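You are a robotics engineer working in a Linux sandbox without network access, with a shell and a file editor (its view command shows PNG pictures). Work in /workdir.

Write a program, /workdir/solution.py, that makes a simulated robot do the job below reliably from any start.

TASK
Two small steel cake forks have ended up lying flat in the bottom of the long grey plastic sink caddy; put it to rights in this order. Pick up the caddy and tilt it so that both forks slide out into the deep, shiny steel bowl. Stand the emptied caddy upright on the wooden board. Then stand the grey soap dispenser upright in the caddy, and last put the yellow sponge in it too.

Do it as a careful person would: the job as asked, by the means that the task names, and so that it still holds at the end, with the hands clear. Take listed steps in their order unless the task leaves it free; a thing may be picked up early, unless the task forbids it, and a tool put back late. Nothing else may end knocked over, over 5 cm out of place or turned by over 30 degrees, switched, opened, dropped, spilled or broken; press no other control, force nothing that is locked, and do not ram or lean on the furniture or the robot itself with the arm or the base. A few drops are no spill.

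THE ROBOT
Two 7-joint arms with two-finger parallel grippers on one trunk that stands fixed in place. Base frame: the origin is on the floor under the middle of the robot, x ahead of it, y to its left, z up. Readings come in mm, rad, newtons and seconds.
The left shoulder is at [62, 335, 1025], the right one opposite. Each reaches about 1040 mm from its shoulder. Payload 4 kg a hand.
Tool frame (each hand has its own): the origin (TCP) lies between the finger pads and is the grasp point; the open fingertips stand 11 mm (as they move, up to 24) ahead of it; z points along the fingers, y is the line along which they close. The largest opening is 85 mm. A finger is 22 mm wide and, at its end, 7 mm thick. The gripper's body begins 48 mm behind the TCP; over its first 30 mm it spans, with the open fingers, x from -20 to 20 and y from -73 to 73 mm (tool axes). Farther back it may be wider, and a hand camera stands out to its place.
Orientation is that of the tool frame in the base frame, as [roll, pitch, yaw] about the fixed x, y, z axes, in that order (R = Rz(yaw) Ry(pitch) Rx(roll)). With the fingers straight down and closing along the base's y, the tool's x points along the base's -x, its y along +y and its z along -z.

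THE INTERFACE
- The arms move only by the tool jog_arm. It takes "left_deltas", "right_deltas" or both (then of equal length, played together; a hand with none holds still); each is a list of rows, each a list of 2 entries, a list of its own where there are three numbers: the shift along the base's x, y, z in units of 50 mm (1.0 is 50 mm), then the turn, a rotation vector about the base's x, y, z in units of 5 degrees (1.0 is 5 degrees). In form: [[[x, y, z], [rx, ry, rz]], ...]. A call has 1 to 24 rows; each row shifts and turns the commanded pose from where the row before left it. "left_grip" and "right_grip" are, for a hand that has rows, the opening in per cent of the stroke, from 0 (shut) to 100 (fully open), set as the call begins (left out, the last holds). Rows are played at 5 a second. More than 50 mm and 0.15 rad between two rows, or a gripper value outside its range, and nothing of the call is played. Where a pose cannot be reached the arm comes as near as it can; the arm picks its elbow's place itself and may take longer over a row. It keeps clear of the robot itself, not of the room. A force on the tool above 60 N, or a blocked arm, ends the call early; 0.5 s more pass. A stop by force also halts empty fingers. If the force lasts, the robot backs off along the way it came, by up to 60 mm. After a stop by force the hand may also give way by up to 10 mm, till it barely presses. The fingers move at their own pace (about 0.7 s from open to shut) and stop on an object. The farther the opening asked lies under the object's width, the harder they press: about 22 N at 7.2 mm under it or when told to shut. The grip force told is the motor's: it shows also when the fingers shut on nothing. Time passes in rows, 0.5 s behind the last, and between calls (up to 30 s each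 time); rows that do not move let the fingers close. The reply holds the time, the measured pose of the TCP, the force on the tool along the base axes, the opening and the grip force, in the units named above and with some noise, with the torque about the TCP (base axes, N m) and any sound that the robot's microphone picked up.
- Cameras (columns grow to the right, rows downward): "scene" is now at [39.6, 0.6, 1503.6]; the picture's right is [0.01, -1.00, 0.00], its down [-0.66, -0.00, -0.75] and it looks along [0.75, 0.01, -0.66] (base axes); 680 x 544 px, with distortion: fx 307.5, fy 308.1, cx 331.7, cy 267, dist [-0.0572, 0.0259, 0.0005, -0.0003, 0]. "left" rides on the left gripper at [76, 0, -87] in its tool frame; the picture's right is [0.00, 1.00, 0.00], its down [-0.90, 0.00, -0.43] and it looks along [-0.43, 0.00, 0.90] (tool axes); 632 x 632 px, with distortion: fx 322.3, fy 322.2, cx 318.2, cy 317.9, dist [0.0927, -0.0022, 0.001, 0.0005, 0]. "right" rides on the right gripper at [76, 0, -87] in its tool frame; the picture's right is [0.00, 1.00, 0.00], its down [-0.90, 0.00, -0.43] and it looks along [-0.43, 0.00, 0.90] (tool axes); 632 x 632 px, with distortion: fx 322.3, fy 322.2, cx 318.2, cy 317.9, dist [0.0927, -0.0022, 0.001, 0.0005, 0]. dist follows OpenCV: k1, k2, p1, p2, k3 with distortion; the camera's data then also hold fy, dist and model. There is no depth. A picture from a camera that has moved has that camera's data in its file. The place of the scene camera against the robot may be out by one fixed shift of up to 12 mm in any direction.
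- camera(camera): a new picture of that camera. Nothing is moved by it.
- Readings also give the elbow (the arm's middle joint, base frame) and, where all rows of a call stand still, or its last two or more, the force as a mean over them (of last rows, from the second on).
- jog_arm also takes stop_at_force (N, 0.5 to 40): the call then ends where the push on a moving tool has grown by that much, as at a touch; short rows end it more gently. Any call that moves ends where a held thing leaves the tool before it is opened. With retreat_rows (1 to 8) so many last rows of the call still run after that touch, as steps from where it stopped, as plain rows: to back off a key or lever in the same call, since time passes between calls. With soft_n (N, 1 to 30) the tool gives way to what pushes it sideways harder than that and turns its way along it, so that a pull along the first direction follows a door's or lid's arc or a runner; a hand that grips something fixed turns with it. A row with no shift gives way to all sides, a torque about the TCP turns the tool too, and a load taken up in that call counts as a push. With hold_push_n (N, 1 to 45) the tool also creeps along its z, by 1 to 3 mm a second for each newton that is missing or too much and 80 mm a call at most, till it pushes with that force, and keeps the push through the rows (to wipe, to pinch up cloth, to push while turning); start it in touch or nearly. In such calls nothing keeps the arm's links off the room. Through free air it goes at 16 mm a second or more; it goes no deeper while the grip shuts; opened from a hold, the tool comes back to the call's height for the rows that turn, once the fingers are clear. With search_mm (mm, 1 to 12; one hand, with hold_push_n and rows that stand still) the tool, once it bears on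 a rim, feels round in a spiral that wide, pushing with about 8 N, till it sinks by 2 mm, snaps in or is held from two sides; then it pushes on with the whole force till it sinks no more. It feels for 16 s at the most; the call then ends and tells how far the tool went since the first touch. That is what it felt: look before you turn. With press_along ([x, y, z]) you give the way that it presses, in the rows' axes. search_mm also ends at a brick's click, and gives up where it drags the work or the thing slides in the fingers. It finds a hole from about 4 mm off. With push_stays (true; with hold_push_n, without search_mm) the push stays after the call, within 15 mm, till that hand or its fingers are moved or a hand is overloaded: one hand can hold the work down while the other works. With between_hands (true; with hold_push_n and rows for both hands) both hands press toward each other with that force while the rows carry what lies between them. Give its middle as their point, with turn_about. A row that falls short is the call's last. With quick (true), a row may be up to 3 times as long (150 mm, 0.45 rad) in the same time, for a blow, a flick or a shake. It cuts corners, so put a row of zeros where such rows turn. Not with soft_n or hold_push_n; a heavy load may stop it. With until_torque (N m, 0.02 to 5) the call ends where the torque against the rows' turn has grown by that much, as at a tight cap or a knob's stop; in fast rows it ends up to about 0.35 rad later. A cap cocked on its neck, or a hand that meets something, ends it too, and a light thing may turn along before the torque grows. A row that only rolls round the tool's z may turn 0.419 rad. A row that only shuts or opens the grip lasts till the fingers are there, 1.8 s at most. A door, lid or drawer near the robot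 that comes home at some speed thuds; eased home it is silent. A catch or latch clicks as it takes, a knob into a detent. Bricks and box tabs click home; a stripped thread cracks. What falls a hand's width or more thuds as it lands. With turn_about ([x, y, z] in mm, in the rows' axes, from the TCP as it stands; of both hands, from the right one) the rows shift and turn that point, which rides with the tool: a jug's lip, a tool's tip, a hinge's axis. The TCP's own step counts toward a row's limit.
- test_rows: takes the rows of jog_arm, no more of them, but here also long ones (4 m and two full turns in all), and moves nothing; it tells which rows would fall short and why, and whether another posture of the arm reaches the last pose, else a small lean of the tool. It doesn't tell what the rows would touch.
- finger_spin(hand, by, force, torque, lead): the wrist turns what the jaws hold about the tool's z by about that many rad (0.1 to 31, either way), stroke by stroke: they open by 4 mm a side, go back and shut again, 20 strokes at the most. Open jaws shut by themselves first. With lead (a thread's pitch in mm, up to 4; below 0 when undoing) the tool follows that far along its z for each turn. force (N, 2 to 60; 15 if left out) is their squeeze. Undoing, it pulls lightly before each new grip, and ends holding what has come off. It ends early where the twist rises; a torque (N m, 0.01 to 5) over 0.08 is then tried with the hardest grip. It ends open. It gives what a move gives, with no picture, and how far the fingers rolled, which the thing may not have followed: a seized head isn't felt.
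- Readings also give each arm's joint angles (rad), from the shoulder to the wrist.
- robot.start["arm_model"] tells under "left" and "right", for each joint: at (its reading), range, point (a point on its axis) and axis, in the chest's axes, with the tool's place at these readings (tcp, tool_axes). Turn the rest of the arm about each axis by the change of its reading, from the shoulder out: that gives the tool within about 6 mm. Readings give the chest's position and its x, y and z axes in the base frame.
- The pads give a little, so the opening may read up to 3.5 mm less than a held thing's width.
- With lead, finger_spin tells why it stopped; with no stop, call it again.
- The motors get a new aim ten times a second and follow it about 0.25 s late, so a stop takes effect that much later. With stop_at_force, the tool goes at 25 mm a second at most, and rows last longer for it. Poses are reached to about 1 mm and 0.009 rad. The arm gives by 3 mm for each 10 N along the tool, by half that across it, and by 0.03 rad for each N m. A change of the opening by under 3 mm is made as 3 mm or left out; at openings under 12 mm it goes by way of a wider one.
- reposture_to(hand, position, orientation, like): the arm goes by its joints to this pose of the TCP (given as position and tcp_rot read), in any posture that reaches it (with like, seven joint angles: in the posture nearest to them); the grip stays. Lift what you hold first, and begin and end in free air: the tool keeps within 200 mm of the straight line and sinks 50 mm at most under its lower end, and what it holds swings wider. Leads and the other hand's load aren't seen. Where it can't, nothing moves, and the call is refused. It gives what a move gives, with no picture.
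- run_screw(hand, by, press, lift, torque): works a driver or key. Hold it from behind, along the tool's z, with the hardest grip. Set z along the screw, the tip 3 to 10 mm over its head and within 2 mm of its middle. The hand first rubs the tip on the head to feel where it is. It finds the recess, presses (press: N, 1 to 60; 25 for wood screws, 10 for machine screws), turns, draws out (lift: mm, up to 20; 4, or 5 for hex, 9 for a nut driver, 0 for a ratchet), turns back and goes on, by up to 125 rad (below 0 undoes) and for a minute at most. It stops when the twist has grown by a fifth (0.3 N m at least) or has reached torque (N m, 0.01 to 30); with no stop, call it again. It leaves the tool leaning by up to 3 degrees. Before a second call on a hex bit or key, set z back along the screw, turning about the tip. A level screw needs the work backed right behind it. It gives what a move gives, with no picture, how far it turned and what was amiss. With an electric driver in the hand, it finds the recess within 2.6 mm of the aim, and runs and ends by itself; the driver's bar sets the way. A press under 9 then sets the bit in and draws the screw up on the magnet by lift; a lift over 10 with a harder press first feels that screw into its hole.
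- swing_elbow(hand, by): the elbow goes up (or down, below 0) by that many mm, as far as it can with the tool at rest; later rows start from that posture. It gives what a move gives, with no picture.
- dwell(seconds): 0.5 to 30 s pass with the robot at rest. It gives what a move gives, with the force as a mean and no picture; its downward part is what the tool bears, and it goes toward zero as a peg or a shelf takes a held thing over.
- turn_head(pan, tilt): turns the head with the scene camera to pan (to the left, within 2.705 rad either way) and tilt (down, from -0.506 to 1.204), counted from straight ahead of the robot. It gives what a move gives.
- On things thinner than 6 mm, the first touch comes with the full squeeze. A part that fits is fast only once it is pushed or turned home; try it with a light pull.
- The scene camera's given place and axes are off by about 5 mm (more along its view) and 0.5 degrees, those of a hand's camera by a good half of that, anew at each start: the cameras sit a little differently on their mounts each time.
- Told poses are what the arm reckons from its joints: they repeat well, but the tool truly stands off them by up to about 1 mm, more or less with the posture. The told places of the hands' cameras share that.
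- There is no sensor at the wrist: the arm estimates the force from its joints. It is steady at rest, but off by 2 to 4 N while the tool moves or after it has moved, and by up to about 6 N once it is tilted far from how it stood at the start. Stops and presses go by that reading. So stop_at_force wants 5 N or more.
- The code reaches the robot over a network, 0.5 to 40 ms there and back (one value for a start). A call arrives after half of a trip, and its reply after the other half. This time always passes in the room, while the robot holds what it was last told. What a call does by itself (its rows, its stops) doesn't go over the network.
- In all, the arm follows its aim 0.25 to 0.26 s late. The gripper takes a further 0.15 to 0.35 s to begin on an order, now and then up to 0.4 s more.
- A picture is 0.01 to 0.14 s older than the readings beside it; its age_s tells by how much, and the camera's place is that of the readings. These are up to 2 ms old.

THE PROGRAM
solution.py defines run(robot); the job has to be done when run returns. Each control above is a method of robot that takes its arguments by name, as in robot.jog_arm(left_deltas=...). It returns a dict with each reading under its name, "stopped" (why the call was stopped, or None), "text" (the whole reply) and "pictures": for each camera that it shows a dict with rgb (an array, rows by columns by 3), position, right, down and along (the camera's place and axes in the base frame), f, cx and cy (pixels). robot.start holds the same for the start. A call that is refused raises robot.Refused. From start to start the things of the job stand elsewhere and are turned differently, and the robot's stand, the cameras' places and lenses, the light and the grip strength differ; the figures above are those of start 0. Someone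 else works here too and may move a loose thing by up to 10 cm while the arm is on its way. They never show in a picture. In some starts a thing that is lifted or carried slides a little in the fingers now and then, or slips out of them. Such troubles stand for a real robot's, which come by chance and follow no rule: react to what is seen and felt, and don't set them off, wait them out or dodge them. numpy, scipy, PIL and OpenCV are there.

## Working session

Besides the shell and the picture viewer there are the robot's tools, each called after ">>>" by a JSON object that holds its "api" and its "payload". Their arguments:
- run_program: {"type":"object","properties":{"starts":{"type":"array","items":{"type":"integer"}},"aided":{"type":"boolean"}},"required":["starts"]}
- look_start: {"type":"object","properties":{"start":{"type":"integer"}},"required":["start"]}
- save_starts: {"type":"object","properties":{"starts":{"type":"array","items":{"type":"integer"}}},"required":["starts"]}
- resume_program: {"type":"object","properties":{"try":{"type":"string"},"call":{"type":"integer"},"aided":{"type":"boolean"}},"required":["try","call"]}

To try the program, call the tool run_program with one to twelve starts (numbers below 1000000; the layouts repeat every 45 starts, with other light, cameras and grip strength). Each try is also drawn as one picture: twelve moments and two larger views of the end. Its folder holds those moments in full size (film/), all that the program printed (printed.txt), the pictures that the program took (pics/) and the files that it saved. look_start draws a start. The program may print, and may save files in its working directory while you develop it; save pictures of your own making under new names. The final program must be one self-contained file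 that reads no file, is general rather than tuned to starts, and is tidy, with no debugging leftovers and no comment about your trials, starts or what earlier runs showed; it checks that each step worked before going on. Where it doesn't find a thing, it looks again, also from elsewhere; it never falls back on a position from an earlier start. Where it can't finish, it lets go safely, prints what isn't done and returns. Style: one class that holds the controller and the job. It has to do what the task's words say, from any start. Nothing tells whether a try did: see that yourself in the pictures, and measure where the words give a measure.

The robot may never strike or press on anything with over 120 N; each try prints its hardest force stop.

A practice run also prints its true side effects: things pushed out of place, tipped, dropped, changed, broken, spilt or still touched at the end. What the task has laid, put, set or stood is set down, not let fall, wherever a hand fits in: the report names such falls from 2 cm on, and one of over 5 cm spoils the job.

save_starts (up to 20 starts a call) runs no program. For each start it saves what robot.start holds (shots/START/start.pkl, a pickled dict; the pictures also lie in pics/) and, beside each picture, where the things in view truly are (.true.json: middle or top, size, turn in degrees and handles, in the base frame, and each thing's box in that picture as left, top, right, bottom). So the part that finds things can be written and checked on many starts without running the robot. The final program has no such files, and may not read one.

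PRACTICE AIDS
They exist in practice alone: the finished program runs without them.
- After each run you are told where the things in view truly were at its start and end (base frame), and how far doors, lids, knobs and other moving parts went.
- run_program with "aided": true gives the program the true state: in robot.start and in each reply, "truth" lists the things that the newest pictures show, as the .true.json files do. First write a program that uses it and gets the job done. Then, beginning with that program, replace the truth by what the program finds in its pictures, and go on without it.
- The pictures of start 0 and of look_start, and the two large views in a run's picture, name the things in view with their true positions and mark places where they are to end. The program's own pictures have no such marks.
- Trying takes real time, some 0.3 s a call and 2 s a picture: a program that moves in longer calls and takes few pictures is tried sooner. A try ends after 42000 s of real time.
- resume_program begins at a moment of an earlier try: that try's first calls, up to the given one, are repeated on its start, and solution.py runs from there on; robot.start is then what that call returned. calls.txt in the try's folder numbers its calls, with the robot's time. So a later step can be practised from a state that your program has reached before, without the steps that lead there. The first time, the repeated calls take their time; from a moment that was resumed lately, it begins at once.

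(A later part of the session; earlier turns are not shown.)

```bash
cd /workdir; cat src/00_head.py
```

```text
"""Empty the sink caddy into the steel bowl, stand it on the board and stock it.

Lengths are in mm. A pose is a 4x4 matrix in the base frame; a thing's own frame
has its origin in the middle of its foot, x along its length and z up.
"""
import collections
import copy
import functools
import itertools
import types

import cv2
import numpy as np
from scipy import spatial
from scipy.spatial.transform import Rotation

HANDS = ("left", "right")
CAMERAS = ("scene", *HANDS)
COUNTER = 900.0
STROKE = 85.0

# Sizes of the things: length, width, height.
CADDY = (204.0, 90.0, 55.0)
CADDY_INSIDE = (188.0, 73.0)
CADDY_WALL = 6.0
BOARD = (190.0, 145.0, 12.0)
SPONGE = (50.0, 50.0, 30.0)
BOWL_RADIUS, BOWL_HEIGHT = 73.0, 111.0
BOTTLE_WIDTH, NECK_WIDTH, NECK_HEIGHT = 56.0, 24.0, 124.0

# How edges look: the middle and half range of the blueness inside them, the same for the
# greenness, the step in each that counts as plain, and the weights of that step in hue, of a step
# to brighter inside and of any step in brightness. The counter's own colour counts as neutral.
LOOKS = {
    "grey": (0.08, 0.2, 0.0, 0.12, 0.04, np.inf, 0.85, 0.0, 0.15),
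    "hollow": (0.2, 0.18, 0.0, 0.12, np.inf, np.inf, 0.0, -0.6, 0.0),
    "pale": (0.12, 0.11, 0.0, 0.12, 0.06, np.inf, 0.35, 0.0, 0.65),
    "wood": (-0.5, 0.38, 0.03, 0.15, -0.2, np.inf, 0.8, 0.0, 0.2),
    "yellow": (-0.95, 0.75, 0.4, 0.3, np.inf, 0.15, 0.85, 0.0, 0.15),
    "white": (0.0, 0.11, 0.0, 0.12, np.inf, np.inf, 0.0, 0.75, 0.25),
    "dark": (0.0, 9.0, 0.0, 9.0, np.inf, np.inf, 0.0, -1.0, 0.0),
    "light": (0.0, 9.0, 0.0, 9.0, np.inf, np.inf, 0.0, 1.0, 0.0),
    "any": (0.0, 9.0, 0.0, 9.0, np.inf, np.inf, 0.0, 0.0, 1.0),
}
# The convex parts of each thing: a look, then rings of length, width, corner radius, height (, x).
PARTS = {
    "board": (("wood", (189, 144, 1, 0), (189, 144, 1, 10)),),
    "caddy": (("grey", (186, 74, 12.5, 0), (205, 92, 18, 55)),),
    "bowl": (("any", (72, 72, 36, 0), (114, 114, 57, 40), (147, 147, 73.5, 111)),),
    "dispenser": (("pale", (52, 52, 26, 0), (55, 55, 27.5, 15), (55, 55, 27.5, 90), (20, 20, 10, 112)),
                  ("white", (56, 20, 3, 151, 17), (56, 20, 3, 159.5, 17))),
    "sponge": (("yellow", (50, 50, 3.5, 0), (50, 50, 3.5, 29.5)),),
}
RIMS = {"caddy": ("hollow", (183, 72, 9, 53)), "bowl": ("any", (147, 147, 73.5, 111))}
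# The edges of an open finger's pad that its hand's camera sees, as a line in the tool frame.
PAD = ((-10.8, 42.3, -16.4), (-10.8, 42.3, 11.3), (9.1, 42.3, 10.3), (9.1, 50, 10.3), (9.1, 50, -24.2),
       (9.1, 44.9, -24.2), (9.1, 44.9, 10.3))
# The ways in which each thing can lie: the height at which its colour shows, the headings worth
# trying, and its pose (position, yaw, pitch, roll) over the point under its middle.
LIES = {
    "board": ((12, range(0, 180, 6), ()),),
    "caddy": ((30, range(0, 180, 6), ()),),
    "bowl": ((60, (0,), ()),),
    "dispenser": ((50, range(0, 360, 45), ()), (28, range(0, 360, 10), ((-50, 0, 28), 0, 90))),
    "sponge": ((20, range(0, 90, 15), ()), (30, range(0, 180, 15), ((0, 15, 25), 0, 0, 90))),
}
ALIKE = {"board": 180, "caddy": 180, "bowl": 1, "dispenser": 360, "sponge": 90}  # after such a turn
FOUND = {"board": 0.45, "caddy": 0.48, "bowl": 0.64, "dispenser": 0.5, "sponge": 0.3}  # least agreement

# What each thing fills, as upright blocks: x0, x1, y0, y1, z0, z1, corner radius.
SOLIDS = {
    "caddy": ((-102, 102, 36, 45, 0, 55, 0), (-102, 102, -45, -36, 0, 55, 0),
              (93, 102, -45, 45, 0, 55, 0), (-102, -93, -45, 45, 0, 55, 0),
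              (-95, 95, -38, 38, 0, 9, 0)),
    "bowl": ((-60, 60, -60, 60, 0, 55, 60), (-75, 75, -75, 75, 55, 111, 75)),
    "board": ((-95, 95, -73, 73, 0, 12, 0),),
    "sponge": ((-26, 26, -26, 26, 0, 30, 0),),
    "dispenser": ((-28, 28, -28, 28, 0, 88, 28), (-22, 22, -22, 22, 88, 104, 22),
                  (-15, 15, -15, 15, 104, 146, 15), (-13, 47, -12, 12, 146, 162, 5)),
}

# The kitchen's fittings, in a frame at the inner corner of the counter's edge with x across
# the sink's run and y along it. Where that frame lies is measured anew from the pictures.
SINK = (265.0, 348.0, 180.0)  # x, y, radius
BASIN_RADIUS, BASIN_FLOOR = 163.0, 770.0
FITTINGS = (
    (585, 700, -700, 1200, 0, 2500, 0), (-900, 700, -700, -575, 0, 2500, 0),  # walls
    (574, 700, 280, 1200, 0, 2500, 0),  # window
    (265, 600, -600, 315, 1372, 2500, 0), (-900, 600, -600, -278, 1372, 2500, 0),  # wall units
    (235, 600, -600, 315, 1480, 2500, 0), (-900, 600, -600, -250, 1480, 2500, 0),  # their handles
    (-560, 360, -600, -410, 1090, 1400, 0),  # shelf
    (272, 600, -385, 10, 900, 1025, 15), (305, 420, -120, -5, 900, 1100, 40),  # rack, spoons
    (140, 272, -440, -308, 900, 1065, 66),  # stacked bowls
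    (-270, -20, -490, -303, 900, 1035, 30), (-395, -319, -288, -212, 900, 1030, 38),  # glasses
    (-570, -355, -560, -255, 900, 1125, 40),  # jug
    (-695, -580, -295, -178, 900, 965, 57),  # cup and saucer
    (478, 528, 352, 404, 900, 1200, 25), (300, 520, 360, 402, 1110, 1215, 20),  # tap
    (298, 345, 362, 408, 1040, 1130, 23),  # spout
    (480, 516, 305, 360, 938, 974, 5), (404, 500, 298, 319, 950, 976, 8),  # lever
    (410, 580, 560, 740, 900, 1150, 80), (20, 240, 590, 830, 900, 960, 30),  # plant, cloth
    (0, 600, 800, 1200, 900, 1000, 0), (90, 330, 880, 1200, 900, 1120, 50),  # hob, pot
)
UNSEEN = ((0, 600, -600, 600, 900, 1065, 0), (-600, 600, -600, 0, 900, 1065, 0))
SURVEY = ((110, -70, 930), (-130, -130, 920), (470, 150, 990),  # points to look at, in this order
          (180, 120, 930), (120, -230, 920), (-330, -110, 920), (270, 360, 900), (60, 400, 900))
TRUNK = ((-150, 115, -400, 400, 0, 900, 20), (-130, 110, -110, 110, 900, 1620, 90))

# Openings of the fingers for each thing: to squeeze it, and the least that shows that it is held;
# then by how much they open to let it go.
Hold = collections.namedtuple("Hold", "squeeze least release")
HOLDS = {"caddy": Hold(0, 2.5, 22), "dispenser": Hold(0, 17, 18), "sponge": Hold(33, 25, 12)}
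SUPPORTS = {"caddy": "board", "dispenser": "caddy", "sponge": "caddy"}  # where each thing is to end
STANDOFF = 100.0  # how far back along the fingers a grasp begins and ends
CARRY_HEIGHTS = (75, 150, 215)
POUR_TILTS = (78, 88, 98, 108, 118)
SHAKE_TILTS = (118, 108, 98, 88, 78, 88, 98, 108, 118, 128, 118)
POUR_BACK = 88.0  # the end of the caddy's floor stays this far short of the bowl's middle
POUR_GAP = 12.0
FORK_ROOM = -42.0  # a fork that stands in the far end reaches to here; the fingers stay behind it
DISPENSER_SEAT = 54.0  # from the middle of the caddy
WRIST = 310.0  # the wrist joint lies this far behind the TCP
EASY_REACH, FULL_REACH = 690.0, 730.0  # from the shoulder to the wrist
UNFIT = 1000.0  # a plan that costs this much collides or is out of reach


class GiveUp(Exception):
    """A step cannot be finished."""


class Mishap(Exception):
    """An attempt went wrong, but the step can be tried again."""


def pose(position=(0, 0, 0), yaw=0.0, pitch=0.0, roll=0.0):
    """Poses from positions and angles in degrees; the arguments broadcast."""
    position = np.asarray(position, float)
    angles = np.stack(np.broadcast_arrays(roll, pitch, yaw, position[..., 0])[:3], -1)
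    out = np.zeros(angles.shape[:-1] + (4, 4))
    turns = Rotation.from_euler("xyz", angles.reshape(-1, 3), degrees=True).as_matrix()
    out[..., :3, :3] = turns.reshape(angles.shape + (3,))
    out[..., :3, 3] = position
    out[..., 3, 3] = 1
    return out


def tool_pose(position, heading, lean):
    """A hand leaning from the vertical toward a heading; its camera is on the heading's side."""
    return pose(position, heading, -np.asarray(lean, float), 180.0)


def inverse(poses):
    return np.linalg.inv(poses)


def apply(poses, points):
    """Points (k, 3) given in the frames of poses (..., 4, 4), as (..., k, 3)."""
    return np.asarray(points, float) @ poses[..., :3, :3].swapaxes(-1, -2) + poses[..., None, :3, 3]


def shifted(poses, shift):
    out = np.array(poses)
    out[..., :3, 3] += shift
    return out


def yaw_of(poses):
    return np.degrees(np.arctan2(poses[..., 1, 0], poses[..., 0, 0]))


def tilt_of(poses):
    return np.degrees(np.arccos(np.clip(poses[..., 2, 2], -1, 1)))


def turn_between(a, b):
    """Rotation vectors, about the base's axes, that take the poses a to the poses b."""
    turn = b[..., :3, :3] @ a[..., :3, :3].swapaxes(-1, -2)
    return Rotation.from_matrix(turn.reshape(-1, 3, 3)).as_rotvec().reshape(turn.shape[:-1])


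def glide(a, b, steps, long_way=False):
    """The poses (..., steps, 4, 4) after a, up to b, shifting and turning evenly."""
    a, b = np.broadcast_arrays(a, b)
    turn = turn_between(a, b)
    angle = np.linalg.norm(turn, axis=-1, keepdims=True) + 1e-9
    turn = turn * np.where(np.asarray(long_way)[..., None], 1 - 2 * np.pi / angle, 1)
    share = np.arange(1, steps + 1)[:, None] / steps
    part = turn[..., None, :] * share
    turns = Rotation.from_rotvec(part.reshape(-1, 3)).as_matrix().reshape(part.shape + (3,))
    out = np.repeat(a[..., None, :, :], steps, -3)
    out[..., :3, :3] = turns @ out[..., :3, :3]
    out[..., :3, 3] += (b - a)[..., None, :3, 3] * share
    return out


def combinations(*choices):
    """All combinations of the choices, as one array for each of them."""
    return np.array(list(itertools.product(*choices)), float).T


def blocks(frame, bounds):
    """Rows of x, y, cosine, sine, half length, half width, corner radius, bottom, top."""
    bounds = np.array(bounds, float)
    middle = apply(frame, np.c_[bounds[:, 0:2].mean(1), bounds[:, 2:4].mean(1), bounds[:, 4]])
    yaw = np.full(len(bounds), np.radians(yaw_of(frame)))
    return np.c_[middle[:, :2], np.cos(yaw), np.sin(yaw), np.diff(bounds[:, 0:2]) / 2,
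                 np.diff(bounds[:, 2:4]) / 2, bounds[:, 6], bounds[:, 4:6] + frame[2, 3]]


def around(centres, radii):
    return [(x - r, x + r, y - r, y + r, z - r, z + r, r) for (x, y, z), r in zip(centres, radii)]


def clearance(centres, radii, obstacles):
    """The smallest gap between spheres (n, k, 3) and blocks, for each of the n."""
    gap = np.full(len(centres), 200.0)
    low, high = centres.min(0) - radii[:, None], centres.max(0) + radii[:, None]
    for x, y, cos, sin, long, wide, corner, bottom, top in obstacles:
        reach = np.abs([[cos, sin], [sin, cos]]) @ (long, wide)
        near = ((low < (x + reach[0] + 60, y + reach[1] + 60, top + 60))
                & (high > (x - reach[0] - 60, y - reach[1] - 60, bottom - 60))).all(1)
        if not near.any():
            continue
        dx, dy, z = np.moveaxis(centres[:, near] - (x, y, 0), -1, 0)
        u = np.abs(dx * cos + dy * sin) - long + corner
        v = np.abs(dy * cos - dx * sin) - wide + corner
        flat = np.hypot(u.clip(0), v.clip(0)) + np.maximum(u, v).clip(None, 0) - corner
        high_by = np.maximum(bottom - z, z - top)
        away = np.hypot(flat.clip(0), high_by.clip(0)) + np.maximum(flat, high_by).clip(None, 0)
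        gap = np.minimum(gap, (away - radii[near]).min(1))
    return gap


def on_counter(points, margin):
    """Whether points, given in the kitchen's frame, lie over the counter and not over the sink."""
    x, y = points[..., 0], points[..., 1]
    return (np.maximum(x, -y) > margin) & (np.hypot(x - SINK[0], y - SINK[1]) > SINK[2] + margin)


def over_worktop(points):
    """How far points, given in the kitchen's frame, are clear of the worktop and the sink."""
    x, y, z = np.moveaxis(points, -1, 0)
    in_sink = BASIN_RADIUS - np.hypot(x - SINK[0], y - SINK[1])
    aside, above = np.maximum(in_sink, np.minimum(-x, y)), z - COUNTER
    gap = np.hypot(aside.clip(0), above.clip(0)) + np.maximum(aside, above).clip(None, 0)
    return np.where(in_sink > 0, np.minimum(gap, z - BASIN_FLOOR), gap)


def fingertip(opening):
    """How far the fingertips stand ahead of the TCP."""
    return np.sqrt(57.1 ** 2 - (opening / 2 - 4.9) ** 2) - 32.0


def hand_spheres(opening):
    """Spheres (x, y, z, radius) in the tool frame that cover the hand and its camera."""
    tip, half = fingertip(opening), opening / 2
    spheres = [(0, 0, -68, 20), (0, 0, -112, 42), (0, 0, -155, 45), (0, 0, -205, 47),
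               (0, 0, -255, 48), (0, 0, -308, 60), (83, 0, -98, 28), (52, 0, -116, 13),
               (58, 0, -155, 22)]
    for side in (-1, 1):
        spheres += [(x, side * (half + 3.5), tip - back, 3.8)
                    for x in (-7.5, 7.5) for back in (3.5, 14, 25)]
        spheres += [(x, side * (half + 7), tip - 36, 7) for x in (-6, 6)]
        spheres += [(0, side * (half + 13), tip - 52, 15), (0, side * 25, -68, 20),
                    (0, side * (46 + opening / 7), -66, 17), (0, side * 50, -86, 18),
                    (58, side * 30, -155, 20), (-48, side * 8, -93, 15), (-48, side * 8, -111, 15)]
    return np.array(spheres, float)


def load_spheres(name):
    """Spheres (x, y, z, radius) in a thing's frame that outline it while it is carried."""
    if name == "caddy":
        return np.c_[combinations((-92, -46, 0, 46, 92), (-35, 35), (10, 45)).T, np.full(20, 10.0)]
    if name == "sponge":
        return np.c_[combinations((-22, 22), (-22, 22), (4, 26)).T, np.full(8, 4.0)]
    return np.array([(0, 0, 18, 28), (0, 0, 70, 28), (0, 0, 108, 15), (0, 0, 130, 10), (0, 0, 155, 11),
                     (18, 0, 155, 11), (36, 0, 155, 11)], float)


def width_between_pads(name, grips):
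    if name == "sponge":
        return np.abs(grips[..., 1, :3]).round() @ SPONGE - 3
    if name == "dispenser":
        return np.where(inverse(grips)[..., 2, 3] > NECK_HEIGHT - 20, NECK_WIDTH, BOTTLE_WIDTH)
    return np.full(grips.shape[:-2], CADDY_WALL)


def lowest(places, name):
    if name == "dispenser":
        ends = apply(places, [(0, 0, 0), (0, 0, 90)])[..., 2]
        return ends.min(-1) - BOTTLE_WIDTH / 2 * np.sin(np.radians(tilt_of(places)))
    spheres = load_spheres(name)
    return (apply(places, spheres[:, :3])[..., 2] - spheres[:, 3]).min(-1)


def solid(name, place):
    """The blocks that a thing fills, also when it lies on its side."""
    if tilt_of(place) < 20:
        return blocks(place, SOLIDS[name])
    spheres = load_spheres(name)
    return blocks(pose(), around(apply(place, spheres[:, :3]), spheres[:, 3]))


def raised(places, name, floor):
    """The places, moved up or down until the thing's lowest point is at the floor."""
    return shifted(places, (floor - lowest(places, name))[..., None] * (0, 0, 1))


def cheapest(cost, count):
    order = np.argsort(cost)[:count]
    return order[cost[order] < UNFIT]


def backed(tools, distance):
    return tools @ pose((0, 0, -distance))


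def best_of_each(cost, groups, count):
    """Indices of the lowest costs within each of some equal runs."""
    cost = cost.reshape(groups, -1)
    return (np.argsort(cost, axis=1)[:, :count] + cost.shape[1] * np.arange(groups)[:, None]).ravel()
```

```bash
cd /workdir; cat src/10_ctl.py src/20_plan.py
```

```text
class CaddyJob:
    """Controller of the two arms and the job that they do."""

    def __init__(self, robot):
        self.robot = robot
        self.state = robot.start
        self.arms = {hand: self.read_arm(hand) for hand in HANDS}
        self.rests = {}
        self.random = np.random.default_rng(0)
        self.mounts = {camera: pose() for camera in CAMERAS}  # corrections of the cameras' frames
        self.tints = {camera: [] for camera in CAMERAS}  # the counter's colour as each camera sees it
        self.room = None
        self.things = {}
        self.end_costs = (0.0, 0.0)
        self.poured = False
        self.tried = []  # poses of the tool at earlier grasps
        self.held = None  # name, hand and the thing's pose in the tool frame
        self.origin = None  # where that thing was picked up
        self.width = 0.0  # the opening of the fingers round it, when last checked

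    # ------------------------------------------------------------------ readings and moves

    def call(self, control, **arguments):
        reply = getattr(self.robot, control)(**arguments)
        if "left_position" in reply:
            self.state = reply
        return reply

    def tool(self, hand):
        roll, pitch, yaw = np.degrees(self.state[hand + "_tcp_rot"])
        return pose(self.state[hand + "_position"], yaw, pitch, roll)

    def joints(self, hand):
        return np.array(self.state[hand + "_joint angles"], float)

    def opening(self, hand):
        return float(np.clip(self.state[hand + "_grip_width"], 0, STROKE))

    @staticmethod
    def rows(start, path, stride, sweep):
        """Rows that follow a path of poses, each at most stride mm and sweep rad long."""
        path = np.concatenate([start[None], path.reshape(-1, 4, 4)])
        lengths = np.maximum(np.linalg.norm(np.diff(path[:, :3, 3], axis=0), axis=1) / stride,
                             np.linalg.norm(turn_between(path[:-1], path[1:]), axis=1) / sweep)
        fine = np.concatenate([path[:1]] + [glide(a, b, 16) for a, b in zip(path, path[1:])])
        along = np.r_[0, np.cumsum(np.repeat(lengths / 16 + 1e-9, 16))]
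        marks = np.linspace(0, along[-1], int(along[-1]) + 2)
        index = np.interp(marks, along, np.arange(len(fine)))
        first = index.astype(int).clip(0, len(fine) - 2)
        share = (index - first)[:, None]
        stops = fine[first]
        stops[:, :3, :3] = Rotation.from_rotvec(
            turn_between(stops, fine[first + 1]) * share).as_matrix() @ stops[:, :3, :3]
        stops[:, :3, 3] += (fine[first + 1] - fine[first])[:, :3, 3] * share
        return np.stack([np.diff(stops[:, :3, 3], axis=0) / 50,
                         np.degrees(turn_between(stops[:-1], stops[1:])) / 5], 1).tolist()

    def follow(self, hand, path, stride=30.0, sweep=0.1, **options):
        """Moves a hand along a path; tells whether it came to the end."""
        rows = self.rows(self.tool(hand), path, stride, sweep)
        for first in range(0, len(rows), 24):
            reply = self.call("jog_arm", **{hand + "_deltas": rows[first:first + 24]}, **options)
            if reply["stopped"] or "out of reach" in reply["text"]:
                break
        return self.is_at(hand, path.reshape(-1, 4, 4)[-1])

    def is_at(self, hand, goal):
        tool = self.tool(hand)
        return (np.linalg.norm(tool[:3, 3] - goal[:3, 3]) < 5
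                and np.linalg.norm(turn_between(tool, goal)) < 0.04)

    def grip(self, hand, opening):
        still = [[[0, 0, 0], [0, 0, 0]]] * 4
        self.call("jog_arm", **{hand + "_deltas": still, hand + "_grip": 100 * opening / STROKE})
        return self.opening(hand)

    # -------------------------------------------------------------------------- kinematics

    def read_arm(self, hand):
        model = self.robot.start["arm_model"][hand]
        chest = pose(self.robot.start["chest position"])
        chest[:3, :3] = np.transpose(self.robot.start["chest axes"])
        tool = pose(model["tcp"])
        tool[:3, :3] = Rotation.from_matrix(np.transpose(model["tool_axes"])).as_matrix()
        axes = np.array(model["axis"]) @ chest[:3, :3].T
        axes /= np.linalg.norm(axes, axis=1, keepdims=True)
        return {"at": np.array(model["at"]), "range": np.array(model["range"]), "axes": axes,
                "cross": np.cross(np.eye(3), axes[:, None]), "tool": chest @ tool,
                "points": apply(chest, model["point"])}

    def forward(self, hand, q):
        """Tool poses, joint places and joint axes for the postures q (n, 7)."""
        arm = self.arms[hand]
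        frame = np.tile(np.eye(4), (len(q), 1, 1))
        step = frame.copy()
        points, axes = [], []
        for angle, point, axis, cross in zip((q - arm["at"]).T[..., None, None],
                                             arm["points"], arm["axes"], arm["cross"]):
            points.append(frame[:, :3, :3] @ point + frame[:, :3, 3])
            axes.append(frame[:, :3, :3] @ axis)
            turn = np.eye(3) + np.sin(angle) * cross + (1 - np.cos(angle)) * (cross @ cross)
            step[:, :3, :3], step[:, :3, 3] = turn, point - turn @ point
            frame = frame @ step
        return frame @ arm["tool"], np.stack(points, 1), np.stack(axes, 1)

    def solve(self, hand, q, goals, rounds):
        """Postures near q that reach the goals, and by how many mm each misses."""
        low, high = self.arms[hand]["range"].T
        for turn in range(rounds + 1):
            tools, points, axes = self.forward(hand, q)
            error = np.c_[(goals - tools)[:, :3, 3] / 400, turn_between(tools, goals)]
            if turn == rounds:
                return q, 400 * np.linalg.norm(error, axis=1)
            moves = np.concatenate([np.cross(axes, tools[:, None, :3, 3] - points) / 400, axes], 2)
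            gram = moves.swapaxes(1, 2) @ moves + 1e-3 * np.eye(6)
            change = (moves @ np.linalg.solve(gram, error[..., None]))[..., 0]
            change *= 0.5 / np.abs(change).max(1, keepdims=True).clip(0.5)
            q = (q + change).clip(low, high)

    def postures(self, hand, goals):
        """Several elbow-up postures for each goal: the goals' indices and the postures."""
        arm = self.arms[hand]
        shoulder = arm["points"][1]
        wrists = backed(goals, WRIST)[:, :3, 3] - shoulder
        within = np.flatnonzero(np.linalg.norm(wrists, axis=1) < FULL_REACH)
        bearing = np.arctan2(wrists[within, 1], wrists[within, 0]) * arm["axes"][0, 2]
        swivel, flip = combinations((-0.8, 0, 0.8), (-1, 1))
        seeds = np.zeros((len(within), len(flip), 7))
        seeds[..., 0] = bearing[:, None] + swivel
        seeds[..., 1], seeds[..., 2], seeds[..., 3] = 0.5, swivel * self.handedness(hand), 1.3
        seeds[..., 5] = 0.7 * flip
        index = np.repeat(within, len(flip))
        if not len(index):
            return index, np.zeros((0, 7))
        q = seeds.reshape(-1, 7)
        for _ in range(3):
            tools, _, axes = self.forward(hand, q)
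            spin = (turn_between(tools, goals[index]) * axes[:, 6]).sum(1)
            q[:, 6] = (q[:, 6] + spin + np.pi) % (2 * np.pi) - np.pi
            q, miss = self.solve(hand, q, goals[index], 6)
        return index[miss < 1], q[miss < 1]

    def handedness(self, hand):
        arm = self.arms[hand]
        upper_arm = arm["points"][3] - arm["points"][1]
        return -np.sign(arm["axes"][0, 2] * (arm["axes"][2] @ upper_arm))

    def body(self, hand, q, opening):
        """Centres (n, k, 3) and radii of spheres that cover an arm from above its shoulder on."""
        tools, points, _ = self.forward(hand, q)
        shoulder, elbow, wrist = points[:, 1:2], points[:, 3:4], points[:, 5:6]
        upper = shoulder + (elbow - shoulder) * np.linspace(0.45, 1, 5)[:, None]
        fore = elbow + (wrist - elbow) * np.linspace(0.2, 0.8, 4)[:, None]
        spheres = hand_spheres(opening)
        return (np.concatenate([upper, fore, apply(tools, spheres[:, :3])], 1),
                np.r_[[58.0] * 5, [52.0] * 4, spheres[:, 3]])

    # ---------------------------------------------------------------------------- planning

    def penalty(self, gap, comfortable):
        """Nothing for a comfortable gap, rising as it narrows, unfit once it is gone.

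        A plan that was made before a grasp has to hold after it, so then a little less will do.
        """
        tight = (1 - gap / comfortable).clip(0)
        return np.where(tight > (1.15 if self.held else 1), UNFIT - gap, 10 * tight ** 2 + 12 * tight ** 8)

    def surroundings(self, hand):
        """The blocks of everything that stays put while this hand works."""
        other = HANDS[hand == "left"]
        centres, radii = self.body(other, self.joints(other)[None], self.opening(other))
        bulky = around(centres[0, radii > 14], radii[radii > 14] + 10)
        unseen = UNSEEN if len(self.things) < len(SOLIDS) else ()
        return np.concatenate([blocks(self.room, FITTINGS + unseen), blocks(pose(), [*TRUNK, *bulky])])

    def crowding(self, centres, radii, fixed, near=(), absent=()):
        """The cost of an arm's spheres for coming close to the room or to things.

        They may come as close as they like to the things in near; those in absent are left out.
        """
        gaps, bulky = over_worktop(apply(inverse(self.room), centres)) - radii, radii > 10
        cost = self.penalty(gaps[:, bulky].min(1) - 6, 30) + self.penalty(gaps[:, ~bulky].min(1) - 1, 3)
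        cost += self.penalty(clearance(centres, radii, fixed), 40)
        for name, place in self.things.items():
            if name not in absent:
                gap = clearance(centres, radii, solid(name, place))
                cost += self.penalty(gap + 1, 6) if name in near else self.penalty(gap, 30)
        return cost

    def strain(self, hand, q, opening, fixed, load=None, near=(), absent=()):
        """The cost of postures; load is a carried thing's name and its poses in the tool frame."""
        centres, radii = self.body(hand, q, opening)
        low, high = self.arms[hand]["range"].T
        cost = self.penalty(np.minimum(q - low, high - q).min(1) - 0.04, 0.4)
        cost += self.penalty(q[:, 3] - 0.3, 0.4) + self.penalty(centres[:, 4, 2] - 1120, 120)
        if load:
            spheres = load_spheres(load[0])
            carried = apply(self.forward(hand, q)[0] @ load[1], spheres[:, :3])
            absent = (*absent, load[0])
            cost += self.penalty(clearance(carried, spheres[:, 3], fixed) + 12, 50)
            for name in set(self.things) - {*absent, *near}:
                gap = clearance(carried, spheres[:, 3], solid(name, self.things[name]))
                cost += self.penalty(gap + 3, 45)
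        return cost + self.crowding(centres, radii, fixed, near, absent)

    def trace(self, hand, q, paths, opening, load=None, cost=0.0, **scene):
        """Follows paths (n, t, 4, 4) in thought; gives the last postures and the costs so far."""
        q, total = q.copy(), np.zeros(len(q)) + cost
        fixed = self.surroundings(hand)
        for goals in paths.swapaxes(0, 1):
            live = np.flatnonzero(total < UNFIT)
            if not len(live):
                break
            q[live], miss = self.solve(hand, q[live], goals[live], 3)
            carried = load and (load[0], np.broadcast_to(load[1], (len(q), 4, 4))[live])
            cost = self.strain(hand, q[live], opening, fixed, carried, **scene)
            total[live] += np.where((cost >= UNFIT) | (miss > 3), UNFIT, cost / 5)
        return q, total

    def routes(self, hand, goal):
        """Ways through joint space from here to a posture, the best first."""
        here, opening = self.joints(hand), self.opening(hand)
        low, high = self.arms[hand]["range"].T
        fixed = self.surroundings(hand)
        share = np.linspace(0, 1, 11)[:, None]
        for spread, count in ((0.0, 1), (0.3, 150), (0.6, 400)):
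            middle = self.random.uniform(0.2, 0.8, (count, 1)) * (goal - here) + here
            middle = (middle + spread * self.random.normal(size=(count, 7))).clip(low + 0.1, high - 0.1)
            steps = np.concatenate([here + (middle - here)[:, None] * share,
                                    middle[:, None] + (goal - middle)[:, None] * share], 1)
            costs = self.strain(hand, steps.reshape(-1, 7), opening, fixed).reshape(count, -1)
            easiest = np.maximum(np.minimum.accumulate(costs, axis=1), costs[:, -1:])
            length = np.linalg.norm(np.diff(steps, axis=1), axis=2).sum(1)
            cost = 1.5 * (costs - easiest).max(1) + length + (costs >= UNFIT).sum(1)
            for best in cheapest(cost, 2):
                if spread == 0 and cost[best] - length[best] < 2:
                    yield [goal]
                elif spread:
                    yield [middle[best], goal]

    def travel(self, hand, goal, opening=None):
        """Takes an empty hand through free air to a posture; tells whether it got there."""
        if opening is not None and abs(self.opening(hand) - opening) > 3:
            self.grip(hand, opening)
        for _ in range(3):
            route = next(self.routes(hand, goal), None)
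            if route is None:
                return False
            if all(self.swing(hand, stop) for stop in route):
                return True
        return False

    def swing(self, hand, goal):
        """Goes straight through joint space, in legs so short that the arm takes no other way."""
        here = self.joints(hand)
        legs = int(np.abs(goal - here)[:6].max() / 0.7) + 1
        for stop in np.linspace(here, goal, legs + 1)[1:]:
            tool = self.forward(hand, stop[None])[0][0]
            try:
                reply = self.call("reposture_to", hand=hand, position=tool[:3, 3].tolist(),
                                  orientation=Rotation.from_matrix(tool[:3, :3]).as_euler("xyz").tolist(),
                                  like=stop.tolist())
            except self.robot.Refused:
                return False
            if reply["stopped"]:
                return False
        return np.abs(self.joints(hand) - goal).max() < 0.5

    def creep(self, hand, goals, stride, **scene):
        """Takes a hand through some poses, one by one, as far as there is room for that."""
        for goal in goals:
            _, cost = self.trace(hand, self.joints(hand)[None], goal[None, None], self.opening(hand), **scene)
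            if cost[0] >= UNFIT or not self.follow(hand, goal, stride, stride / 230):
                break

    def go_to_best(self, hands, tools, extra):
        """Takes one of the hands to whichever of some poses is easiest; gives that hand or None."""
        options = []
        for hand in hands:
            index, q = self.postures(hand, tools)
            if len(index):
                cost = self.strain(hand, q, self.opening(hand), self.surroundings(hand)) + extra[index]
                cost += 0.7 * np.linalg.norm(q - self.joints(hand), axis=1)
                options += [(cost[best], hand, q[best]) for best in cheapest(cost, 3)]
        for _, hand, q in sorted(options, key=lambda option: option[0]):
            if self.travel(hand, q):
                return hand
        return None

    def rest(self, hand):
        """Takes a hand up and aside, open, with its camera facing the work."""
        if hand in self.rests and self.is_at(hand, self.rests[hand]):
            return
        if self.opening(hand) < STROKE - 5:
            self.grip(hand, STROKE)
        x, y, z = combinations((300, 380, 460), (360, 440), (1240, 1300))
        places = np.c_[x, y * (1 if hand == "left" else -1), z]
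        dx, dy, dz = (apply(self.room, SURVEY[:1]) - places).T
        lean = np.degrees(np.arctan2(np.hypot(dx, dy), -dz)).clip(None, 50)
        if self.go_to_best([hand], tool_pose(places, np.degrees(np.arctan2(dy, dx)), lean), x / 100):
            self.rests[hand] = self.tool(hand)

    def plan_grasp(self, name, grasps, liking, opening, onward):
        """Chooses hand, posture and grasp (a tool pose in the thing's frame) for a whole errand.

        onward(hand, postures, tool poses, the thing's poses in the tool) prices what follows.
        """
        options, spheres = [], hand_spheres(opening)
        for hand in HANDS:
            tools = self.things[name] @ grasps
            rough = self.crowding(apply(tools, spheres[:, :3]), spheres[:, 3], self.surroundings(hand), (name,))
            fitting = np.flatnonzero(rough + liking < UNFIT)
            index, first = self.postures(hand, backed(tools[fitting], STANDOFF))
            if not len(index):
                continue
            index = fitting[index]
            tools = tools[index]
            q, cost = self.trace(hand, first, glide(backed(tools, STANDOFF), tools, 5), opening,
                                 near=(name,))
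            cost += liking[index]
            ranked = cheapest(cost, len(cost))
            kinds = np.c_[index, np.round(q[:, 2] / 0.8), np.sign(q[:, 5]), np.round(q[:, 6] / 3)][ranked]
            keep = ranked[np.sort(np.unique(kinds, axis=0, return_index=True)[1])][:24]
            if len(keep):
                rest = onward(hand, q[keep], tools[keep], grasps[index[keep]])
                options += [(total, hand, first[k], grasps[index[k]], opening)
                            for k, total in zip(keep, cost[keep] + rest) if total < UNFIT]
        return options

    def carrying(self, hand, name, tools, grips, ends, floors, long_way, inward):
        """Paths of a tool that take a thing up, across, and to an end that is in the air.

        On its way it swings in toward the shoulder by inward mm, where the arm has more room.
        """
        begins = tools @ grips
        lifted = raised(begins, name, np.maximum(floors, lowest(begins, name)))
        across = glide(lifted, ends, 14, long_way == 1)
        toward = (self.arms[hand]["points"][1] - across[..., :3, 3]) * (1, 1, 0)
        bow = inward[:, None] * np.sin(np.linspace(0, np.pi, 15)[1:])
        across = shifted(across, toward * (bow / np.linalg.norm(toward, axis=-1))[..., None])
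        heights = np.linspace(lowest(lifted, name), lowest(ends, name), 15).T[:, 1:]
        places = np.concatenate([begins[:, None], glide(begins, lifted, 3), raised(across, name, heights)], 1)
        angle = np.linalg.norm(turn_between(begins, ends), axis=1)
        effort = 0.7 * np.where(long_way, 2 * np.pi - angle, angle) + inward / 60
        effort += UNFIT * long_way * (angle < 1.8)
        return self.drawn_in(hand, places @ inverse(grips)[:, None])[:, 1:], effort

    def reach(self, hand, tools):
        """From the shoulder to the wrist, for poses of the tool."""
        return backed(tools, WRIST)[..., :3, 3] - self.arms[hand]["points"][1]

    def drawn_in(self, hand, paths):
        """Paths of a tool, moved toward the shoulder where they stretch the arm between their ends."""
        reach = self.reach(hand, paths)
        ends = np.linalg.norm(reach[:, [0, -1]], axis=-1).T
        most = np.linspace(*ends, paths.shape[1]).T.clip(EASY_REACH)
        share = np.sqrt((most ** 2 - reach[..., 2] ** 2).clip(0) / (reach[..., :2] ** 2).sum(-1))
        return shifted(paths, reach * (1, 1, 0) * (share.clip(None, 1) - 1)[..., None])

    def plan_delivery(self, hand, q, tools, grips, name, goals=None):
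        """For each start, the cheapest way to carry a thing to one of the goals and let go.

        Gives the costs and the tool's paths; their last three poses lower the thing.
        """
        width = width_between_pads(name, grips).max()
        wide = width + HOLDS[name].release
        spheres = hand_spheres(wide)
        goals, liking, near = goals or self.goals(name, grips)
        goals = np.broadcast_to(goals, (len(q), *goals.shape[-3:]))
        liking = np.broadcast_to(liking, goals.shape[:2])
        ends = (goals @ inverse(grips)[:, None]).reshape(-1, 4, 4)
        reach = np.linalg.norm(self.reach(hand, ends), axis=1)
        rough = self.crowding(apply(ends, spheres[:, :3]), spheres[:, 3], self.surroundings(hand),
                              near, (name,))
        rough += self.penalty(FULL_REACH - reach, 90) + self.penalty(reach - 270, 120)
        rough += 0.7 * np.linalg.norm(turn_between(np.repeat(tools, goals.shape[1], 0), ends), axis=1)
        count = min(goals.shape[1], max(6, 48 // len(q)))
        chosen = np.argsort(rough.reshape(len(q), -1) + liking, axis=1)[:, :count]
        start, rank, rise, long_way, inward = combinations(
            range(len(q)), range(count), CARRY_HEIGHTS, (0, 1), (0, 120)).astype(int)
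        goal = start, chosen[start, rank]
        above = raised(goals[goal], name, np.maximum(COUNTER + rise, lowest(goals[goal], name) + 75))
        paths, effort = self.carrying(hand, name, tools[start], grips[start], above, COUNTER + rise,
                                      long_way, inward)
        paths = np.concatenate([paths, glide(above, goals[goal], 3) @ inverse(grips)[start, None]], 1)
        load = (name, grips[start])
        q, cost = self.trace(hand, q[start], paths[:, :-3], width, load, cost=effort // UNFIT * UNFIT)
        q, cost = self.trace(hand, q, paths[:, -3:], width, load, cost, near=near)
        away = glide(paths[:, -1], backed(paths[:, -1], STANDOFF), 5)
        _, cost = self.trace(hand, q, np.concatenate([paths[:, -1:], away], 1), wide, None, cost,
                             near=near, absent=(name,))
        cost += liking[goal] + effort + rise / 100
        best = best_of_each(cost, len(chosen), 1)
        return cost[best], paths[best]

    def pouring_poses(self, heading, tilts, cant=0.0):
        """Poses of the caddy with its lower end over the near side of the bowl's mouth.

        With a cant it also leans sideways by that many degrees.
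        """
        bowl = self.things["bowl"][:3, 3]
        hinge = pose(bowl, np.asarray(heading, float)[..., None]) @ pose((-POUR_BACK, 0, 0), roll=cant)
        places = hinge @ pose(pitch=tilts) @ pose((CADDY_WALL - CADDY[0] / 2, 0, -CADDY_WALL))
        return raised(places, "caddy", bowl[2] + BOWL_HEIGHT + POUR_GAP)

    def plan_pour(self, hand, q, tools, grips):
        """For each start, the cheapest way to pour and then to reach the board.

        Gives the costs, the tool's paths to the start of the pour and the pour's headings.
        """
        starts = len(q)
        start, heading, rise, long_way, inward = combinations(
            range(starts), range(0, 360, 15), (70, BOWL_HEIGHT + 20), (0, 1), (0, 120)).astype(int)
        pours = self.pouring_poses(heading, POUR_TILTS)
        paths, effort = self.carrying(hand, "caddy", tools[start], grips[start], pours[:, 0],
                                      COUNTER + rise, long_way, inward)
        steepest = np.maximum(POUR_TILTS[0], tilt_of(tools @ grips)[start]) + 3
        spills = tilt_of(paths @ grips[start, None]).max(1) > steepest
        paths = np.concatenate([paths, pours[:, 1:] @ inverse(grips)[start, None]], 1)
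        too_far = np.linalg.norm(self.reach(hand, paths), axis=-1).max(1) > FULL_REACH
        q, cost = self.trace(hand, q[start], paths, CADDY_WALL, ("caddy", grips[start]),
                             UNFIT * (spills | too_far | (effort >= UNFIT)))
        cost += effort
        keep = best_of_each(cost, starts, max(1, 12 // starts))
        cost[keep] += self.plan_delivery(hand, q[keep], paths[keep, -1], grips[start[keep]], "caddy")[0]
        best = keep[best_of_each(cost[keep], starts, 1)]
        return cost[best], paths[best, :1 - len(POUR_TILTS)], heading[best]

    def grasps(self, name):
        """Sets of tool poses in a thing's frame by which it can be taken, with costs and opening."""
        tipped = tilt_of(self.things[name]) > 20
        if name == "caddy":
            end, side, lean, flipped = combinations((0, 180), (-1, 1), (15, 25, 35, 45), (0, 1))
            angle = np.radians(lean)
            height = CADDY[2] - np.minimum(48 * np.cos(angle) - 20 * np.sin(angle) - 12, 12)
            along = FORK_ROOM - 24 * np.sin(angle) - 11 * np.cos(angle)
            wall = np.array(CADDY[:2]) / 2 - CADDY_WALL / 2 - 1
            turn = pose(yaw=180 * flipped)
            by_side = tool_pose(np.c_[along, side * wall[1], height], 0, lean) @ turn
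            by_end = tool_pose(np.c_[0 * side - wall[0], 0 * side, height], 90 * side, lean) @ turn
            liking = 0.04 * np.abs(lean - 30) + 3 * flipped
            yield (np.concatenate([pose(yaw=end) @ by_side, pose(yaw=end) @ by_end]),
                   np.r_[liking, liking + 5], 30)
        elif name == "dispenser" and tipped:
            for heights, opening, cost in (((35, 70), 72, 0), ((NECK_HEIGHT - 3,), 44, 10)):
                height, heading, lean, flipped = combinations(heights, range(0, 360, 6), range(40, 141, 10), (0, 1))
                tools = tool_pose(np.c_[0 * height, 0 * height, height], heading, lean) @ pose(yaw=180 * flipped)
                yield backed(tools, 5), cost + 0.05 * np.abs(lean - 65) + 3 * flipped + 3 * (height < 50), opening
        elif name == "dispenser":
            heading, lean = combinations(range(0, 360, 10), (40, 50, 60, 70, 80))
            yield tool_pose((0, 0, 72), heading, lean), 0.005 * (lean - 65) ** 2, 76
            yield tool_pose((0, 0, NECK_HEIGHT), heading, lean), 0.005 * (lean - 65) ** 2 + 30, 60
        else:
            side, skew, lean = combinations(range(0, 360, 90), (-15, 0, 15), (-25, -12, 0, 12, 24, 36, 46, 56))
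            top = pose((0, SPONGE[1] / 2, SPONGE[2] / 2), roll=-90) if tipped else pose((0, 0, SPONGE[2]))
            yield (top @ tool_pose((0, 0, 0), side + skew, lean),
                   0.08 * np.abs(lean - 5) + 0.4 * np.abs(skew) + UNFIT * tipped * (side % 180 == 0), 80)

    def spare_places(self, name):
        """Like goals: open places on the counter where a thing can be left, lying as it came."""
        spheres, spots = load_spheres(name), self.free_spots(50)
        lie = raised(shifted(self.origin, -apply(self.origin, spheres[:, :3]).mean(0)), name, 0)
        places = (pose(spots[:, None], range(0, 360, 30)) @ lie).reshape(-1, 4, 4)
        centres = apply(places, spheres[:, :3])
        obstacles = [blocks(self.room, FITTINGS), *(solid(*thing) for thing in self.things.items() if thing[0] != name)]
        cost = self.penalty(clearance(centres, spheres[:, 3], np.concatenate(obstacles)) - 5, 55)
        cost += UNFIT * ~on_counter(apply(inverse(self.room), centres), 35).all(1)
        cost += np.linalg.norm(places[:, :3, 3] - apply(self.room, SURVEY)[0], axis=1) / 30
        best = np.argsort(cost + self.random.uniform(0, 4, len(cost)))[:120]
        return places[best], cost[best], ()

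    def goals(self, name, grips):
        """Where a thing may end, a cost for each place, and what the hand comes near there."""
        if name == "caddy":
            yaw = np.arange(0, 360, 15)
            return (self.things["board"] @ pose((0, 0, BOARD[2]), yaw),
                    12 * np.abs(np.sin(np.radians(yaw))), ("board",))
        caddy = self.things["caddy"]
        if name == "dispenser":
            end, yaw = combinations((-1, 1), range(0, 360, 15))
            inward = (-end * np.cos(np.radians(yaw))).clip(0)
            return (caddy @ pose(np.c_[DISPENSER_SEAT * end, 0 * end, 0 * end + CADDY_WALL], yaw),
                    3 * inward + np.where(end > 0, *self.end_costs), ("caddy", "board"))
        end = -np.sign((inverse(caddy) @ self.things["dispenser"])[0, 3])
        along, heading, lean, roll = combinations(
            (30, 40, 50), range(0, 360, 90), (-12, 0, 12, 24, 36), (-10, 0, 10))
        places = caddy @ tool_pose((0, 0, 0), heading, lean) @ pose(roll=roll) @ grips[:, None]
        middles = apply(caddy, np.c_[along * end, 0 * along, 0 * along])
        places = shifted(places, middles - apply(places, [(0, 0, SPONGE[2] / 2)])[..., 0, :])
        corners = apply(inverse(caddy) @ places, load_spheres(name)[:, :3])
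        room = np.min(np.array(CADDY_INSIDE) / 2 - np.abs(corners[..., :2]), axis=(-1, -2)) - 4
        slope = np.degrees(np.arccos(np.abs(places[..., 2, :3]).max(-1).clip(None, 1)))
        return (raised(places, name, caddy[2, 3] + CADDY_WALL + 2),
                0.05 * np.abs(along - 44) + 0.2 * slope + self.penalty(room, 10), ("caddy", "board", "dispenser"))
```

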